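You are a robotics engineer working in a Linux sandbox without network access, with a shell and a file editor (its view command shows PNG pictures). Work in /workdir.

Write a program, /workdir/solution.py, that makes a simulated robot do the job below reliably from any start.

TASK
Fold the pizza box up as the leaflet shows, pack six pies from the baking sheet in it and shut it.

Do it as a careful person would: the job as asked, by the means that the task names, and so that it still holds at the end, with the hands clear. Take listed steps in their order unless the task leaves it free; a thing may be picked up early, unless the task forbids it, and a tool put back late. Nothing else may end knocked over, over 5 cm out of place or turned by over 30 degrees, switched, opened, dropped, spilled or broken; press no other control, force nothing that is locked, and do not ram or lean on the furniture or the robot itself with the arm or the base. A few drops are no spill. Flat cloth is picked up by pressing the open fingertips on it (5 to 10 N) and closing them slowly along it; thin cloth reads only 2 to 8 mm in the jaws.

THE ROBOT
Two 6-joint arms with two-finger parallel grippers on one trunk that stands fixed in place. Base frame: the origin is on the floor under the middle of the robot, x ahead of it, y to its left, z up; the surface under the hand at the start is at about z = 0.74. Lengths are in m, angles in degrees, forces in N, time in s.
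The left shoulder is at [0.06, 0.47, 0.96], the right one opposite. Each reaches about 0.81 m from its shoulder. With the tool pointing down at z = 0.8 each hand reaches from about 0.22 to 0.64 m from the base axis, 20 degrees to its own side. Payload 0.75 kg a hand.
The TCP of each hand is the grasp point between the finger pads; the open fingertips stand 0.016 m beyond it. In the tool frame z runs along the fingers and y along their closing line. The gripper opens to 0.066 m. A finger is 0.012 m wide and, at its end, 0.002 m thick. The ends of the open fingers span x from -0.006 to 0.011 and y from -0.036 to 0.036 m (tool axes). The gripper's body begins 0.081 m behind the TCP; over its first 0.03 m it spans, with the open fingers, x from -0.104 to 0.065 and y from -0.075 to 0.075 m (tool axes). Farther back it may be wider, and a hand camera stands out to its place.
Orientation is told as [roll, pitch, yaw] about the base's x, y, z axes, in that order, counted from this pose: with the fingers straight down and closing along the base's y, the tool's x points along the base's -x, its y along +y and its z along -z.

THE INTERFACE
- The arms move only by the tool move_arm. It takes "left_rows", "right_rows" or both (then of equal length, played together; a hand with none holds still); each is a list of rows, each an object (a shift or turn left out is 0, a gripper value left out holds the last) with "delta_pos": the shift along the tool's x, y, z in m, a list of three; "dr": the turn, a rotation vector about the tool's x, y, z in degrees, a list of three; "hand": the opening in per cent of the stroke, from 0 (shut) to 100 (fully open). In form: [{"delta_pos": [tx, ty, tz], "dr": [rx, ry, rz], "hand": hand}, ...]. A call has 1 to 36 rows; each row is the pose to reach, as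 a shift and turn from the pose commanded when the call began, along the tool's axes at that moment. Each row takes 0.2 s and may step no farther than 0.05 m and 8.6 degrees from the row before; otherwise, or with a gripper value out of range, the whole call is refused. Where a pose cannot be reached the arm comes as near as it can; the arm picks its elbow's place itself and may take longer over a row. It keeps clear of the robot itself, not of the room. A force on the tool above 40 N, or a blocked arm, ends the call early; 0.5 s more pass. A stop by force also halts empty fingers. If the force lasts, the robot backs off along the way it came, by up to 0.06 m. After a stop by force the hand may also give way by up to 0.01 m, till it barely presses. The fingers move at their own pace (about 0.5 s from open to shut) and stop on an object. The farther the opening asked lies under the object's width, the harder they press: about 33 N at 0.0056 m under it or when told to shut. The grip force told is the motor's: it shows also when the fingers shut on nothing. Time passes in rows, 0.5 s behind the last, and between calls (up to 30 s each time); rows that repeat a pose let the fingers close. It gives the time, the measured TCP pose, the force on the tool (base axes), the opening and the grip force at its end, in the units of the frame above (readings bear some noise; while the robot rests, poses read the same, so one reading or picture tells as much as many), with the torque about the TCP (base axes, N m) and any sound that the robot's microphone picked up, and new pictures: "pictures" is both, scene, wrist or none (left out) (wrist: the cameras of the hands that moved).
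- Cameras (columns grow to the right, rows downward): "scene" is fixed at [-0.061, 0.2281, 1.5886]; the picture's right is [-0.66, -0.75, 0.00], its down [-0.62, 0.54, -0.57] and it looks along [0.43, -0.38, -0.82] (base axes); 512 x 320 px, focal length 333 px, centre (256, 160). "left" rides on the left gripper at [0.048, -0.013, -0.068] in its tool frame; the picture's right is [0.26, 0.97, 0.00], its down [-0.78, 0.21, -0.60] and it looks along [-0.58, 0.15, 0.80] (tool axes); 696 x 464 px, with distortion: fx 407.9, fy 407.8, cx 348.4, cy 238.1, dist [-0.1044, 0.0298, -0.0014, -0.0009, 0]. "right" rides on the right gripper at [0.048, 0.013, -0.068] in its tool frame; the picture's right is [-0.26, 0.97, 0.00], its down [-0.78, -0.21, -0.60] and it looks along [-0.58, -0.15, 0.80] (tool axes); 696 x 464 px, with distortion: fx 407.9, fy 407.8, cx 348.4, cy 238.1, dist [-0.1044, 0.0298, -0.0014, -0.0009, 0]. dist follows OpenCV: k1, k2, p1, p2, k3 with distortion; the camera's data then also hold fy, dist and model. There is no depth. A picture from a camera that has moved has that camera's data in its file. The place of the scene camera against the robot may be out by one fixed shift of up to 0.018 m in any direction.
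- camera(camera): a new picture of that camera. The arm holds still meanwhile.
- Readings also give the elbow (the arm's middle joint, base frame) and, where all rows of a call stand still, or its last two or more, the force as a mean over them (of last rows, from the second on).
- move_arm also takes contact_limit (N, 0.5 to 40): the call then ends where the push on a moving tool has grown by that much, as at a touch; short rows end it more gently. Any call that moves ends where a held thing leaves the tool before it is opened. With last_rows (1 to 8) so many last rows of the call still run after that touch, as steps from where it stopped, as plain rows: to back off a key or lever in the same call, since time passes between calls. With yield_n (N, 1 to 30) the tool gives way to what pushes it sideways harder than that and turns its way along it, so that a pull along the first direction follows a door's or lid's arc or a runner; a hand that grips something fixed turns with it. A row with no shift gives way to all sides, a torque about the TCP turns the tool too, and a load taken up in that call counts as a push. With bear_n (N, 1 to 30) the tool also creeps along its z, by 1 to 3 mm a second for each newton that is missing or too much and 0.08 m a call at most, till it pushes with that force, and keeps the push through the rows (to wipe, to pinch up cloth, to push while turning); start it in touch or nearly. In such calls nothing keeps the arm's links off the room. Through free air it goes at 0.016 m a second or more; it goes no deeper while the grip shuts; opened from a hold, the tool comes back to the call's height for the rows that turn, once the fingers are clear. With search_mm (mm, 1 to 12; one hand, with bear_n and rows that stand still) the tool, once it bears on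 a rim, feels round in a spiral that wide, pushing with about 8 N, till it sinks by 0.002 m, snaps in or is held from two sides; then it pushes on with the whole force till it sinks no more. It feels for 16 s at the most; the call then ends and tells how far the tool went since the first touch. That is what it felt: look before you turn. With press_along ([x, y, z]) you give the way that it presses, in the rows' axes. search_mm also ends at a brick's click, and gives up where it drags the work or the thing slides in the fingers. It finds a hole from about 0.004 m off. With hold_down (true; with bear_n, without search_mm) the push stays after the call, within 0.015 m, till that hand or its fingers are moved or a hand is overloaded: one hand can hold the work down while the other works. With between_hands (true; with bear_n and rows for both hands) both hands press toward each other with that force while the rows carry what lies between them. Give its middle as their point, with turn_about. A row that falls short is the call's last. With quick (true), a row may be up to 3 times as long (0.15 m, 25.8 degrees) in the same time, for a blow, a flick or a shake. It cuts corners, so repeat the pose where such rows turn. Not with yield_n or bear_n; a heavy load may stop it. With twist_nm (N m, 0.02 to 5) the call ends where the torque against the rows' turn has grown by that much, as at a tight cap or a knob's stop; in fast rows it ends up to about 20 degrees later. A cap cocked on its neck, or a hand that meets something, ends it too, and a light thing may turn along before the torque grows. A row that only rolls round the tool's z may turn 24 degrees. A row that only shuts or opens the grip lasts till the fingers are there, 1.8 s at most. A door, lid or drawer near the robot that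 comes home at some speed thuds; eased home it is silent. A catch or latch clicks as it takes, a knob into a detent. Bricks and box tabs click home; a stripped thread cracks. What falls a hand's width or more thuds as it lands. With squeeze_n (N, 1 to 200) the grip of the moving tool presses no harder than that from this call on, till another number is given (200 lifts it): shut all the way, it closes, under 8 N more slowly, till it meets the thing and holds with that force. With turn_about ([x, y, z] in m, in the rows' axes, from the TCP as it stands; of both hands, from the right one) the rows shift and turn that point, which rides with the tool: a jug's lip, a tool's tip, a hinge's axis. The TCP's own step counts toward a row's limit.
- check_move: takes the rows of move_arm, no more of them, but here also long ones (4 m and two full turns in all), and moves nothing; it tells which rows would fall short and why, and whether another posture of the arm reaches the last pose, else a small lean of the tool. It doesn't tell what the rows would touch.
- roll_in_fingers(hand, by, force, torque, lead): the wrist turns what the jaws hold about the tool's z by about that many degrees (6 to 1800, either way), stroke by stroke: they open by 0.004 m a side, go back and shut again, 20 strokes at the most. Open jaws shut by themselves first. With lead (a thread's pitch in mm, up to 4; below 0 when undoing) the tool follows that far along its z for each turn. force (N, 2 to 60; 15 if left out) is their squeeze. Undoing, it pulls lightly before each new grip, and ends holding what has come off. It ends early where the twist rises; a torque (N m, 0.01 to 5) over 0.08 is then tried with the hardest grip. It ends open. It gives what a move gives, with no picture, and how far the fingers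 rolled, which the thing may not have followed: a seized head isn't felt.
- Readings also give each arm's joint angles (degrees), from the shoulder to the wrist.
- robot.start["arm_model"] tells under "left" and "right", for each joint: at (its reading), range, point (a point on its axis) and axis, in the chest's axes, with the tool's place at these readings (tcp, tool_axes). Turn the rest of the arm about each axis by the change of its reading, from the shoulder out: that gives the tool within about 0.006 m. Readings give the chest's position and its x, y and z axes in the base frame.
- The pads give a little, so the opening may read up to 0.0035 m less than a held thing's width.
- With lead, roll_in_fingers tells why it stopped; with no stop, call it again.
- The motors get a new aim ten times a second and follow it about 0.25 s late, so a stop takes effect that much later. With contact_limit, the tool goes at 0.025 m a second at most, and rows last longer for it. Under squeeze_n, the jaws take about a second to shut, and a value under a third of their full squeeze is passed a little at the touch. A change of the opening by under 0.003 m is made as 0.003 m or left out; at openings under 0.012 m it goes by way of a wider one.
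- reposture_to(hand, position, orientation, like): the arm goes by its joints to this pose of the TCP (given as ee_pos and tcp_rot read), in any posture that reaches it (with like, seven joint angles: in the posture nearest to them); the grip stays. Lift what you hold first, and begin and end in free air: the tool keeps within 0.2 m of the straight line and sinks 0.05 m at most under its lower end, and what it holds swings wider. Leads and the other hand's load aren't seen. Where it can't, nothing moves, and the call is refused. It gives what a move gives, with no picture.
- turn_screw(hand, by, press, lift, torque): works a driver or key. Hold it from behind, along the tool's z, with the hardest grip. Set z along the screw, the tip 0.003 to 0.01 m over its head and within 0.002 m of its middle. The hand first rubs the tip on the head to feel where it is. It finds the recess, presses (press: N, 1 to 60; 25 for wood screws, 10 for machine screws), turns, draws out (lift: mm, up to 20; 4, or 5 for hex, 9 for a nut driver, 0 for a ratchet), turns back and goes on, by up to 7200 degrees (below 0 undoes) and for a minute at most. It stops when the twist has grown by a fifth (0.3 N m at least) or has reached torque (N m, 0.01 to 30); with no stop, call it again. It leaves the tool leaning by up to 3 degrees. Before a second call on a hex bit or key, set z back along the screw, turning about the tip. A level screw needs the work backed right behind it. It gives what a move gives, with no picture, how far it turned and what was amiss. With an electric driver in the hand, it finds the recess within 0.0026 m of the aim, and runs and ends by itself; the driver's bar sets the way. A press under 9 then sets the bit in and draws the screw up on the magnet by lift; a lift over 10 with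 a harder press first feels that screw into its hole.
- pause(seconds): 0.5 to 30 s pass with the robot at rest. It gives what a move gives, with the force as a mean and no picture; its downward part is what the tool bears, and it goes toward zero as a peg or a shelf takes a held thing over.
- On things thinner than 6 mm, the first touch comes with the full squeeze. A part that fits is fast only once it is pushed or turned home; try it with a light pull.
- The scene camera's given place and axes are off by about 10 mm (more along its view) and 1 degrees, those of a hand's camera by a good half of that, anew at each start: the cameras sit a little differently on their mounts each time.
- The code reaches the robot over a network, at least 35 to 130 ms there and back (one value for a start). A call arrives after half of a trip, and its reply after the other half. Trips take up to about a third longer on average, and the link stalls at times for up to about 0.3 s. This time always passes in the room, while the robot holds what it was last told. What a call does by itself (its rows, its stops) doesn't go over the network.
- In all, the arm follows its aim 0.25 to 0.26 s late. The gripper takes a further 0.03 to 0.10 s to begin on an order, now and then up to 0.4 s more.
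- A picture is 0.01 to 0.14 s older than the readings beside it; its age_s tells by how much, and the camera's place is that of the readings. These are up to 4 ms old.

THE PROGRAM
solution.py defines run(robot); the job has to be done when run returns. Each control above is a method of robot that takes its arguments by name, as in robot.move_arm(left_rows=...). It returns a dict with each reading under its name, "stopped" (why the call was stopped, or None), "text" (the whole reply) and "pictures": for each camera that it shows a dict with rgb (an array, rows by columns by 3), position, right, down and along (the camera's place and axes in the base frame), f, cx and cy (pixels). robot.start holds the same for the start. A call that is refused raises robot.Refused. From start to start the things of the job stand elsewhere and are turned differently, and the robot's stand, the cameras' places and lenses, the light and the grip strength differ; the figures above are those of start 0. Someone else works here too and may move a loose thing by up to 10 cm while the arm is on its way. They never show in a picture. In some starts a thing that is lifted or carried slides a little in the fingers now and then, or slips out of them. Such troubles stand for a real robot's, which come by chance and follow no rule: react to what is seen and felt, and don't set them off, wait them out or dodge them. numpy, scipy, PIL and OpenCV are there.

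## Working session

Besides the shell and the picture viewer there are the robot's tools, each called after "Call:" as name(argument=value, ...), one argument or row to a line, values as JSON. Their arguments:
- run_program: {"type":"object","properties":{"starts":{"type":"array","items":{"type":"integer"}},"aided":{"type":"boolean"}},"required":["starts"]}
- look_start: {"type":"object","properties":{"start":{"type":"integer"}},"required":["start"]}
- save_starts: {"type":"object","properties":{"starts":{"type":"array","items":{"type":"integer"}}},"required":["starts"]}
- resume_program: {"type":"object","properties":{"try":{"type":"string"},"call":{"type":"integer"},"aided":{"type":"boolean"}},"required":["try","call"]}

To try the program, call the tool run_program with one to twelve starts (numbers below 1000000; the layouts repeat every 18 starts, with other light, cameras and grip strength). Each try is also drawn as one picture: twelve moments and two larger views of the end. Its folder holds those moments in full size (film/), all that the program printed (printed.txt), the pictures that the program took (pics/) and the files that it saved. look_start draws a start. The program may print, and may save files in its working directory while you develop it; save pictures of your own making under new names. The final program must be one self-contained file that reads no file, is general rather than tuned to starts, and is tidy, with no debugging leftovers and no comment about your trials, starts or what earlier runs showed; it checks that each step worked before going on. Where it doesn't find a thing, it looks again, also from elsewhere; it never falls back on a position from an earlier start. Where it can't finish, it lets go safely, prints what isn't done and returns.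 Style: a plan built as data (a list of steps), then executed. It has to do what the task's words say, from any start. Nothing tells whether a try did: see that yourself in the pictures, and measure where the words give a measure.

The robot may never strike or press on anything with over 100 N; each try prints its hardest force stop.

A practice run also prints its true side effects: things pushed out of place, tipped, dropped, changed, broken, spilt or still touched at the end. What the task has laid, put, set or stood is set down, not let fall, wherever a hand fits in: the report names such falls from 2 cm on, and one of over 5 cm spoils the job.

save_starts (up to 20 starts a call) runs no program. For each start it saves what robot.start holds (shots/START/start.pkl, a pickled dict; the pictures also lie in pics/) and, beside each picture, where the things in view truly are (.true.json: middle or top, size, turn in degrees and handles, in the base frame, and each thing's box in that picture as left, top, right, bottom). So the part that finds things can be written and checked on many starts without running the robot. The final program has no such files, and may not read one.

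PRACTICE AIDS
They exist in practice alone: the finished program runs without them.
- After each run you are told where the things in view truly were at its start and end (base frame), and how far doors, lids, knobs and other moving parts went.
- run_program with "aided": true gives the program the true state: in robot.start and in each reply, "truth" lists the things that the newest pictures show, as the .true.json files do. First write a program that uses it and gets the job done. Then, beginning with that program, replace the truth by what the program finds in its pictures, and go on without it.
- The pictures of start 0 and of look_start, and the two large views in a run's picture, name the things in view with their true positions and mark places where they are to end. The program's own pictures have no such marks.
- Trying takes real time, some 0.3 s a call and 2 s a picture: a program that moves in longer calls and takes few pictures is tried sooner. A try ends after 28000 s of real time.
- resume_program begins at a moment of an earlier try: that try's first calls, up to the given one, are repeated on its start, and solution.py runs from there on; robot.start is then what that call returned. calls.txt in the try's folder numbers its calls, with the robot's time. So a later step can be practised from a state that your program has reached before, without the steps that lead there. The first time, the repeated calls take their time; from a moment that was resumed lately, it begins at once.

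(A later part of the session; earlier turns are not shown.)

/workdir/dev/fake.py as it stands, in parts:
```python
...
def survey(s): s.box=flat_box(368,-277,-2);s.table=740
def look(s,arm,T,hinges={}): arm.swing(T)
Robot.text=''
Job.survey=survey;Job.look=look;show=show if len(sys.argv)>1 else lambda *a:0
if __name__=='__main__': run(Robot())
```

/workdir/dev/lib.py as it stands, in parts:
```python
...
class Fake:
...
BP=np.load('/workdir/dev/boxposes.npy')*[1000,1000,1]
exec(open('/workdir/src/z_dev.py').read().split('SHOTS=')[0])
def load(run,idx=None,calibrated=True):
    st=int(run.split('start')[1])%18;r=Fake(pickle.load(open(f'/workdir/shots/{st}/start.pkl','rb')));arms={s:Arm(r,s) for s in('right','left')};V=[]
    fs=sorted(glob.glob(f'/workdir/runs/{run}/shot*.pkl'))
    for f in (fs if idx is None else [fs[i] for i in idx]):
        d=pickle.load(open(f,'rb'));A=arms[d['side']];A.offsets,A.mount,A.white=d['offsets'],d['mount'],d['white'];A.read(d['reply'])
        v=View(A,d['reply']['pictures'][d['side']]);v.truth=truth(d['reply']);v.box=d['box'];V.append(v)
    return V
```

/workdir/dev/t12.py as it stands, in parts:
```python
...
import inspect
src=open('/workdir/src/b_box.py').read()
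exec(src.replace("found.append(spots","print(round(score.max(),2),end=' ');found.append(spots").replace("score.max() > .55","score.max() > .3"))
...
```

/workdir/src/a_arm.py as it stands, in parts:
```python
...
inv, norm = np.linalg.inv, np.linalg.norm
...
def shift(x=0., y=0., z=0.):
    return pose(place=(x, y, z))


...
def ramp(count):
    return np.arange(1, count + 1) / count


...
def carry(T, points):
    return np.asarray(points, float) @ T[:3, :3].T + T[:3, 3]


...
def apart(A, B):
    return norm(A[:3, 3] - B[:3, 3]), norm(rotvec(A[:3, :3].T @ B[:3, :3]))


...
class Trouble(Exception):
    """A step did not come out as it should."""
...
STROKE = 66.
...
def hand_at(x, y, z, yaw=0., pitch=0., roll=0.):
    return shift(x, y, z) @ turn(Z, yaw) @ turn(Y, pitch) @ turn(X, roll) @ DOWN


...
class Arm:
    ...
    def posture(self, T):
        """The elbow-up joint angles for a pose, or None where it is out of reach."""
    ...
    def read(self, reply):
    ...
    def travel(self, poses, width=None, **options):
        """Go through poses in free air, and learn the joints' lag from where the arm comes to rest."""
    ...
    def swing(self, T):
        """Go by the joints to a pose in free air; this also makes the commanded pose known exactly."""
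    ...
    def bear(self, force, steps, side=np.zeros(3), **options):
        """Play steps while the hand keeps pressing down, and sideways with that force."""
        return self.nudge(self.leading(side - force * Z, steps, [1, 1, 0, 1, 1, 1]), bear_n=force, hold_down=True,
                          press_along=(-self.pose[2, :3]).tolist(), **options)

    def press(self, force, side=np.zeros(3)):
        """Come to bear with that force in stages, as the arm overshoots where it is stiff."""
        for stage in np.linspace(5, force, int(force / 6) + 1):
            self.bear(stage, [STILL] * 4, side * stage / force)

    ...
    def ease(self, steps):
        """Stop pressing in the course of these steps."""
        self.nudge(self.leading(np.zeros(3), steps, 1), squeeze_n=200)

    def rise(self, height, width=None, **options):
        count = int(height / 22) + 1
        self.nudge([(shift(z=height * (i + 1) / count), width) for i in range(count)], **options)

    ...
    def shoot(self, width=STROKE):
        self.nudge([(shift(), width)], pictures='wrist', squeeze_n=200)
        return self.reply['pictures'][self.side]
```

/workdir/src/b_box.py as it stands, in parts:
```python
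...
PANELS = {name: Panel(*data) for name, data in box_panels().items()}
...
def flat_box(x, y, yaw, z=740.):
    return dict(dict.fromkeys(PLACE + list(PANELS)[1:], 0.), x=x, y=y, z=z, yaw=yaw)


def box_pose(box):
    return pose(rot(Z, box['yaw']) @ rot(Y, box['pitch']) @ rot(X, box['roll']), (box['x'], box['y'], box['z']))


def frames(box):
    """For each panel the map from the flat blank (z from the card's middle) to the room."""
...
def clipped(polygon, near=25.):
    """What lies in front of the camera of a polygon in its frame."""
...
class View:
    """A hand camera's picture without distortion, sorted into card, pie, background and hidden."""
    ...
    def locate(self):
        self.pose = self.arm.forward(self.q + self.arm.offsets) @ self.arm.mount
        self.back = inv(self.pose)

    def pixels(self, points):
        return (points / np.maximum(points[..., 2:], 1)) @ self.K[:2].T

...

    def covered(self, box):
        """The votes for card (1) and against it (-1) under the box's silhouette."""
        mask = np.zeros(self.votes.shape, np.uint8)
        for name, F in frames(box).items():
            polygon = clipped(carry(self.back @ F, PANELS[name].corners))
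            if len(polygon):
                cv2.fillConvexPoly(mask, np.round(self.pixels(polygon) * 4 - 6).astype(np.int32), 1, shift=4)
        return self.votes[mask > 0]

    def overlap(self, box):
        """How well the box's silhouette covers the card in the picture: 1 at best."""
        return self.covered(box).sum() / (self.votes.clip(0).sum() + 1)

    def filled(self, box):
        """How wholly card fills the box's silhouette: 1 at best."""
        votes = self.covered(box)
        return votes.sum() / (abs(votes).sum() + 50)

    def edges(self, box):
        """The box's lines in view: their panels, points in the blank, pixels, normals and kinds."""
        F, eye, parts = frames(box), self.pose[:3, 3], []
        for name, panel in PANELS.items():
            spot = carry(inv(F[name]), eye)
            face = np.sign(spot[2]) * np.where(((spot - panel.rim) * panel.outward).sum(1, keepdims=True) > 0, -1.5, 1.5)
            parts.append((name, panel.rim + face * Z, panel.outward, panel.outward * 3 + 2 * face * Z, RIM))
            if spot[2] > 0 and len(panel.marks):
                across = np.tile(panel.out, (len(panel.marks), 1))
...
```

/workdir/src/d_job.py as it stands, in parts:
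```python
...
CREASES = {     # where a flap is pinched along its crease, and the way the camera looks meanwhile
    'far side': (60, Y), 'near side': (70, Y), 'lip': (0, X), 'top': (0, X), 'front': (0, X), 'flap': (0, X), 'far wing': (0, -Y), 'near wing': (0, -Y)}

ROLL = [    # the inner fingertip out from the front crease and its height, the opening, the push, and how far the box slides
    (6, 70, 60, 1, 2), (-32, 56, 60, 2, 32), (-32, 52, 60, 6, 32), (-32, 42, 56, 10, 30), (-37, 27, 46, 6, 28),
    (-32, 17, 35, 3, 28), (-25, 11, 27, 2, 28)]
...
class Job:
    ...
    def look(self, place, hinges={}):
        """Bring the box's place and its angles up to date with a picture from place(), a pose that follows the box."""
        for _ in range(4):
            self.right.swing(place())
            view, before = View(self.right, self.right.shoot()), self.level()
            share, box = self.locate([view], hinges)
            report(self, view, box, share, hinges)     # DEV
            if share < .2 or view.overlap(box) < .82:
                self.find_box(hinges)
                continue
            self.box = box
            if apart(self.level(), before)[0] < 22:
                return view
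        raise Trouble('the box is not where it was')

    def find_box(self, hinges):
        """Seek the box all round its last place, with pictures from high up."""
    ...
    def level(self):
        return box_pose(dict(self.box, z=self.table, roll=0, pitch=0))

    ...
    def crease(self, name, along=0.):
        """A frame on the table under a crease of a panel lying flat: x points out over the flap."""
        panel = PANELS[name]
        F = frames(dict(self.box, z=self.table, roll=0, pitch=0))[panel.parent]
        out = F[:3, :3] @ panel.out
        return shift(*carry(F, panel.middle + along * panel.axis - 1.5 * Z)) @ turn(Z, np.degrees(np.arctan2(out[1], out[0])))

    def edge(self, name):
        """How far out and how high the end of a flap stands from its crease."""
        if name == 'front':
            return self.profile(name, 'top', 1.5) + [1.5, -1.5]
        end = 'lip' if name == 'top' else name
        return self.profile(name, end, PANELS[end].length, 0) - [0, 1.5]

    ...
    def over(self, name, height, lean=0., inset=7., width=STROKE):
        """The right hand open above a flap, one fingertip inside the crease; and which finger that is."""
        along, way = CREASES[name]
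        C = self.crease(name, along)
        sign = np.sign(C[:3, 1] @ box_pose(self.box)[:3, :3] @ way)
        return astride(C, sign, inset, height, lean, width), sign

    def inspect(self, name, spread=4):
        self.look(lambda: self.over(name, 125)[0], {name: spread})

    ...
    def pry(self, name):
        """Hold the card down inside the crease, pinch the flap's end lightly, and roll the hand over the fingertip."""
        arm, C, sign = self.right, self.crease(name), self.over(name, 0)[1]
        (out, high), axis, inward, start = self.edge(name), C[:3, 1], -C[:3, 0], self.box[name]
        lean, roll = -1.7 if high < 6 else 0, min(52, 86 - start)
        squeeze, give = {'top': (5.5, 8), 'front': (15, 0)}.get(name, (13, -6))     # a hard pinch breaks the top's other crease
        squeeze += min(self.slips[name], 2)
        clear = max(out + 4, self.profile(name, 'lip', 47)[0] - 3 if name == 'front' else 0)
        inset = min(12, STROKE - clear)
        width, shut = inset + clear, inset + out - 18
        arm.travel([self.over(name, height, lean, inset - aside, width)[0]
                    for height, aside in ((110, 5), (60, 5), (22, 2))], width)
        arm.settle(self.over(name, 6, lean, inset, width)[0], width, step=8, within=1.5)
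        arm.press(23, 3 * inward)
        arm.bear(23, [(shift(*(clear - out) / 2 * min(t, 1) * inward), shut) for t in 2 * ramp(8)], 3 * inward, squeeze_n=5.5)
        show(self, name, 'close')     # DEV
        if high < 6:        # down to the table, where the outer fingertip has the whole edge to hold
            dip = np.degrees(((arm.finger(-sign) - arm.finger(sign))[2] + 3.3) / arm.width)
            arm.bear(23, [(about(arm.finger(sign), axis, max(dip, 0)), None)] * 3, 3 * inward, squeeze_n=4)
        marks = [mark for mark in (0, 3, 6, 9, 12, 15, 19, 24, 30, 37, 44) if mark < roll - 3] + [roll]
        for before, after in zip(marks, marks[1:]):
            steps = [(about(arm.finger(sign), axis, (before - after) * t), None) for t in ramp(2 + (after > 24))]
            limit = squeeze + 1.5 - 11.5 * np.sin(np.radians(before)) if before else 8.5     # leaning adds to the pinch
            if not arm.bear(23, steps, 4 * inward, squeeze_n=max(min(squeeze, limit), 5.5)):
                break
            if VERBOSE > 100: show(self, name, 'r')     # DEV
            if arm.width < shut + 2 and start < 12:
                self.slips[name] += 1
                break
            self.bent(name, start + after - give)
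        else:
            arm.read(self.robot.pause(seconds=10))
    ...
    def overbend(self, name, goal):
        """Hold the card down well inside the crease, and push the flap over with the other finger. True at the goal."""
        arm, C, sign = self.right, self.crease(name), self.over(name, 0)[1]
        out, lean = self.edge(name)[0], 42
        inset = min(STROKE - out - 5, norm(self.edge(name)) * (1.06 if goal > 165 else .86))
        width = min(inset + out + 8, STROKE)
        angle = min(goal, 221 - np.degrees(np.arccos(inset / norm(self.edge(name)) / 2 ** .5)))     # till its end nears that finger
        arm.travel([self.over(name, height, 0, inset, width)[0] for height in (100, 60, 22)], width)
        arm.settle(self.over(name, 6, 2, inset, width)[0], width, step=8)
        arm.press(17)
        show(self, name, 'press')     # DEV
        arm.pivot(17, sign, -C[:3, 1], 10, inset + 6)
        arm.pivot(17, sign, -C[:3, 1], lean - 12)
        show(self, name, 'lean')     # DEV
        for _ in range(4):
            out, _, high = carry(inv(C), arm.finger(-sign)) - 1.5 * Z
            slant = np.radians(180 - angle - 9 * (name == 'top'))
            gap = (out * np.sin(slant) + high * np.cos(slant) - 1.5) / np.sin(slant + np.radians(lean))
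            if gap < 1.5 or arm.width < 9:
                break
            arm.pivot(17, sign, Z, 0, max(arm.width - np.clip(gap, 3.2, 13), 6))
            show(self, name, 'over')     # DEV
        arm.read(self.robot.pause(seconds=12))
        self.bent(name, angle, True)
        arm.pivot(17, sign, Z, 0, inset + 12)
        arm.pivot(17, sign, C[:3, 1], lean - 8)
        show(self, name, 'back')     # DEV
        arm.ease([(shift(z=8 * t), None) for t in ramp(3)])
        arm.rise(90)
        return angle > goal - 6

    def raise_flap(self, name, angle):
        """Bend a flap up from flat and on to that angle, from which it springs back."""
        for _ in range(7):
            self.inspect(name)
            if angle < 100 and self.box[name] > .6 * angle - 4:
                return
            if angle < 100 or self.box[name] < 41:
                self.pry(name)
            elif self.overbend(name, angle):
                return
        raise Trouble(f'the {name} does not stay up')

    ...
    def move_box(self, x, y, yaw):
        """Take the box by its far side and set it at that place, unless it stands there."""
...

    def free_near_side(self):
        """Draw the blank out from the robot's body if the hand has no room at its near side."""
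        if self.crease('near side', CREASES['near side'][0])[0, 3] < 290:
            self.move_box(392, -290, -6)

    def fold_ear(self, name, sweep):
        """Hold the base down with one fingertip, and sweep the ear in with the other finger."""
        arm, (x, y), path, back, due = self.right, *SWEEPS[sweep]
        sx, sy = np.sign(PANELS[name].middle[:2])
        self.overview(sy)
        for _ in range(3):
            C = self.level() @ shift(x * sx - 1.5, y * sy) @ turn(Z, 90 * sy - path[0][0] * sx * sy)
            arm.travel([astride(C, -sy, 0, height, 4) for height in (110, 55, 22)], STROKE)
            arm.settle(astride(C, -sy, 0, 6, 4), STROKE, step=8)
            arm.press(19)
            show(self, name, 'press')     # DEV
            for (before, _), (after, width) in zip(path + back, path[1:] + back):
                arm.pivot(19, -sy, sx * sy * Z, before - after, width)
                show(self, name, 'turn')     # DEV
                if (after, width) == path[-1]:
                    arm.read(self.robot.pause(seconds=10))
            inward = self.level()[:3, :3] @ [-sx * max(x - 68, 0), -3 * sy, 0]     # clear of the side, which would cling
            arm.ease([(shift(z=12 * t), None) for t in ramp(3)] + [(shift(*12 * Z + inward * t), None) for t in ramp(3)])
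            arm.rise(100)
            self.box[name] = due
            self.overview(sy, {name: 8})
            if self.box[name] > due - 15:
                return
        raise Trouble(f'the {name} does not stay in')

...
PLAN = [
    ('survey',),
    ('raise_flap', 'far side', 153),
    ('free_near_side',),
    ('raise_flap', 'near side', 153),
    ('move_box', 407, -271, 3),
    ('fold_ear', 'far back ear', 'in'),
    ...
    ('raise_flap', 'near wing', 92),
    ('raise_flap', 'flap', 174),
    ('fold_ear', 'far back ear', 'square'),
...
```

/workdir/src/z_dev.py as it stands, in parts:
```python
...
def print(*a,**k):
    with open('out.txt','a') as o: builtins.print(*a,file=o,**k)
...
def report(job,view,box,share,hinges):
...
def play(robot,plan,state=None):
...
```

```bash
cd /workdir; python3 - <<'E'
p='src/b_box.py';s=open(p).read()
a=s.index("    def covered(self, box):");b=s.index("    def edges(self, box):")
s=s[:a]+'''    def overlap(self, box):
        """How well the box's silhouette covers the card in the picture: 1 at best."""
        mask = np.zeros(self.votes.shape, np.uint8)
        for name, F in frames(box).items():
            polygon = clipped(carry(self.back @ F, PANELS[name].corners))
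            if len(polygon):
                cv2.fillConvexPoly(mask, np.round(self.pixels(polygon) * 4 - 6).astype(np.int32), 1, shift=4)
        return self.votes[mask > 0].sum() / (self.votes.clip(0).sum() + 1)

'''+s[b:]
open(p,'w').write(s)
p='src/d_job.py';s=open(p).read()
def rep(a,b):
    global s
    assert a in s,a
    s=s.replace(a,b)
a=s.index("        for _ in range(4):\n            self.right.swing(place())");b=s.index("        raise Trouble('the box is not where it was')")
s=s[:a]+'''        for sought in range(3):
            self.right.swing(place())
            view = View(self.right, self.right.shoot())
            share, box = self.locate([view], hinges)
            report(self, view, box, share, hinges)     # DEV
            if apart(box_pose(box), self.level())[0] < 20 and (share > .5 or sought):
                self.box = box
                return view
            self.find_box(hinges)
'''+s[b:]
rep("the box is not where it was","the box is not found")
a=s.index("    def free_near_side(self");b=s.index("    def fold_ear(self")
s=s[:a]+'''    def reach_far_side(self):
        """Slide the flat blank nearer under two fingertips if its far side is hard to reach."""
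        arm = self.right
        for _ in range(3):
            q = arm.posture(self.over('far side', 125)[0])
            if q is not None and q[2] > 48:
                return
            spot = self.level() @ hand_at(-30, -70, 0, 90)
            way = np.array([min(420 - self.box['x'], 0), min(-260 - self.box['y'], 0), 0])
            arm.swing(shift(z=90) @ spot)
            arm.travel([shift(z=height) @ spot for height in (40, 6)], STROKE, step=12)
            arm.press(14)
            arm.bear(14, [(shift(*way * t), None) for t in ramp(30)])
            arm.ease([(shift(z=12 * t), None) for t in ramp(3)])
            arm.rise(90)
            self.find_box({})
        raise Trouble('the blank does not slide into reach')

    def free_near_side(self):
        """Draw the blank out from the robot's body if the hand has no room at its near side."""
        if self.crease('near side', CREASES['near side'][0])[0, 3] < 290:
            self.move_box(392, -320, -6)

'''+s[b:]
rep("""{'top': (5.5, 8), 'front': (15, 0)}.get(name, (13, -6))     # a hard pinch breaks the top's other crease
        squeeze += min(self.slips[name], 2)
""","""PINCHES.get(name, (14, -6))
        squeeze *= (1, 1.15, 1.3, 1.45)[self.slips[name] % 4]
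""")
rep("steps, 4 * inward, squeeze_n","steps, 5 * inward, squeeze_n")
rep("\nROLL = [","""PINCHES = {     # the force of that pinch, and how far the flap lags behind the hand; a hard one breaks the top's other crease
    'top': (5.5, 8), 'front': (16, 0), 'far side': (16.5, -6), 'near side': (16.5, -6)}

ROLL = [""")
rep("""        angle = min(goal, 221 - np.degrees(np.arccos(inset / norm(self.edge(name)) / 2 ** .5)))     # till its end nears that finger
""","""        angle = min(goal, 105 + 60 * inset / norm(self.edge(name)))     # till its end nears that finger
""")
rep("slant = np.radians(180 - angle - 9 * (name == 'top'))","slant = np.radians(180 - min(angle + 8, goal) - 9 * (name == 'top'))")
rep("return angle > goal - 6","return angle > goal - 5")
rep("        for _ in range(7):\n            self.inspect(name)","        for _ in range(12):\n            self.inspect(name)")
rep("    ('survey',),\n","    ('survey',),\n    ('reach_far_side',),\n")
rep("407, -271, 3","410, -320, 3")
rep("'flap', 174","'flap', 173")
open(p,'w').write(s)
p='src/z_dev.py';s=open(p).read()
open(p,'w').write(s)
E
cat > exp/e1.py <<'E'
def run(robot):
    global VERBOSE,QUIET
    VERBOSE=70
    play(robot,PLAN)
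E
./build.sh exp/e1.py; cd dev; cat > t14.py <<'E'
from lib import *
J=Job(Fake(pickle.load(open('../shots/0/start.pkl','rb'))));J.table=740
for s,b in enumerate(BP):
    J.box=flat_box(*b);q=J.right.posture(J.over('far side',125)[0]);print(s,None if q is None else round(q[2]),end='; ')
E
python3 t14.py; sed -i 's/^def look(s,arm,T,hinges={}): arm.swing(T)/def look(s,place,hinges={}): s.right.swing(place())/' fake.py; sed -i 's/^if __name__/Job.pack=lambda s:0;Job.lock_front=lambda s:s.box.update(front=90,top=81,lip=98);lidshow=lambda *a:0\nif __name__/' fake.py; rm -f /tmp/fk/out.txt; python3 fake.py; grep -v "^==" /tmp/fk/out.txt | cut -c1-150 | head; tail -2 /tmp/fk/out.txt
```

```text
0 90; 1 90; 2 74; 3 92; 4 114; 5 31; 6 90; 7 65; 8 79; 9 103; 10 109; 11 101; 12 86; 13 96; 14 96; 15 68; 16 106; 17 56; TROUBLE the far side does not stay up 170
TROUBLE the far side does not stay up
TROUBLE the far side does not stay up
== end @ 170
```

```bash
cd /workdir/dev; python3 - <<'E'
s=open('fake.py').read()
s=s.replace("if __name__","def raise_flap(s,n,a):\n    s.inspect(n);s.box[n]=13;s.pry(n);s.box[n]=60\n    if a>100: s.overbend(n,a)\nJob.raise_flap=raise_flap\nif __name__",1);open('fake.py','w').write(s)
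E
rm -f /tmp/fk/out.txt; python3 fake.py; grep -v "^==" /tmp/fk/out.txt | cut -c1-150 | head; tail -2 /tmp/fk/out.txt
```

```text
TROUBLE the lid does not go down 520
!! jump right [-10.1  27.1 121.4  68.6   8.4   9.5] [-10.4  27.  123.1  95.8   8.7 -18. ]
!! jump right [-10.4  27.  123.1  95.8   8.7 -18. ] [-10.7  27.1 124.7 121.1  10.2 -43.6]
!! jump right [-10.   28.7 121.2 125.5   9.5 -47.2] [ -9.6  28.8 118.6  87.7   6.8  -9. ]
!! jump right [ -9.6  28.8 118.6  87.7   6.8  -9. ] [ -9.2  29.2 115.8  45.2   8.5  33.7]
!! jump right [-10.5   6.2 128.1  44.9  11.1  33.4] [-11.    5.8 130.7  73.7   9.1   4.3]
!! jump right [-11.    5.8 130.7  73.7   9.1   4.3] [-11.5   5.6 133.1 106.7  10.1 -28.9]
!! jump right [-11.6   6.2 134.2 112.4   9.6 -35. ] [-11.1   6.4 131.7  76.5   8.2   1.2]
!! jump right [-11.1   6.4 131.7  76.5   8.2   1.2] [-10.5   6.8 129.1  43.6  10.1  34.3]
   hold 46 [-110.    70.2   40.3] 2.0 [0.5 0.  0.3]
   hold 46 [-110.6   70.5   38.9] 2.0 [0.5 0.  0.3]
TROUBLE the lid does not go down
== end @ 520
```

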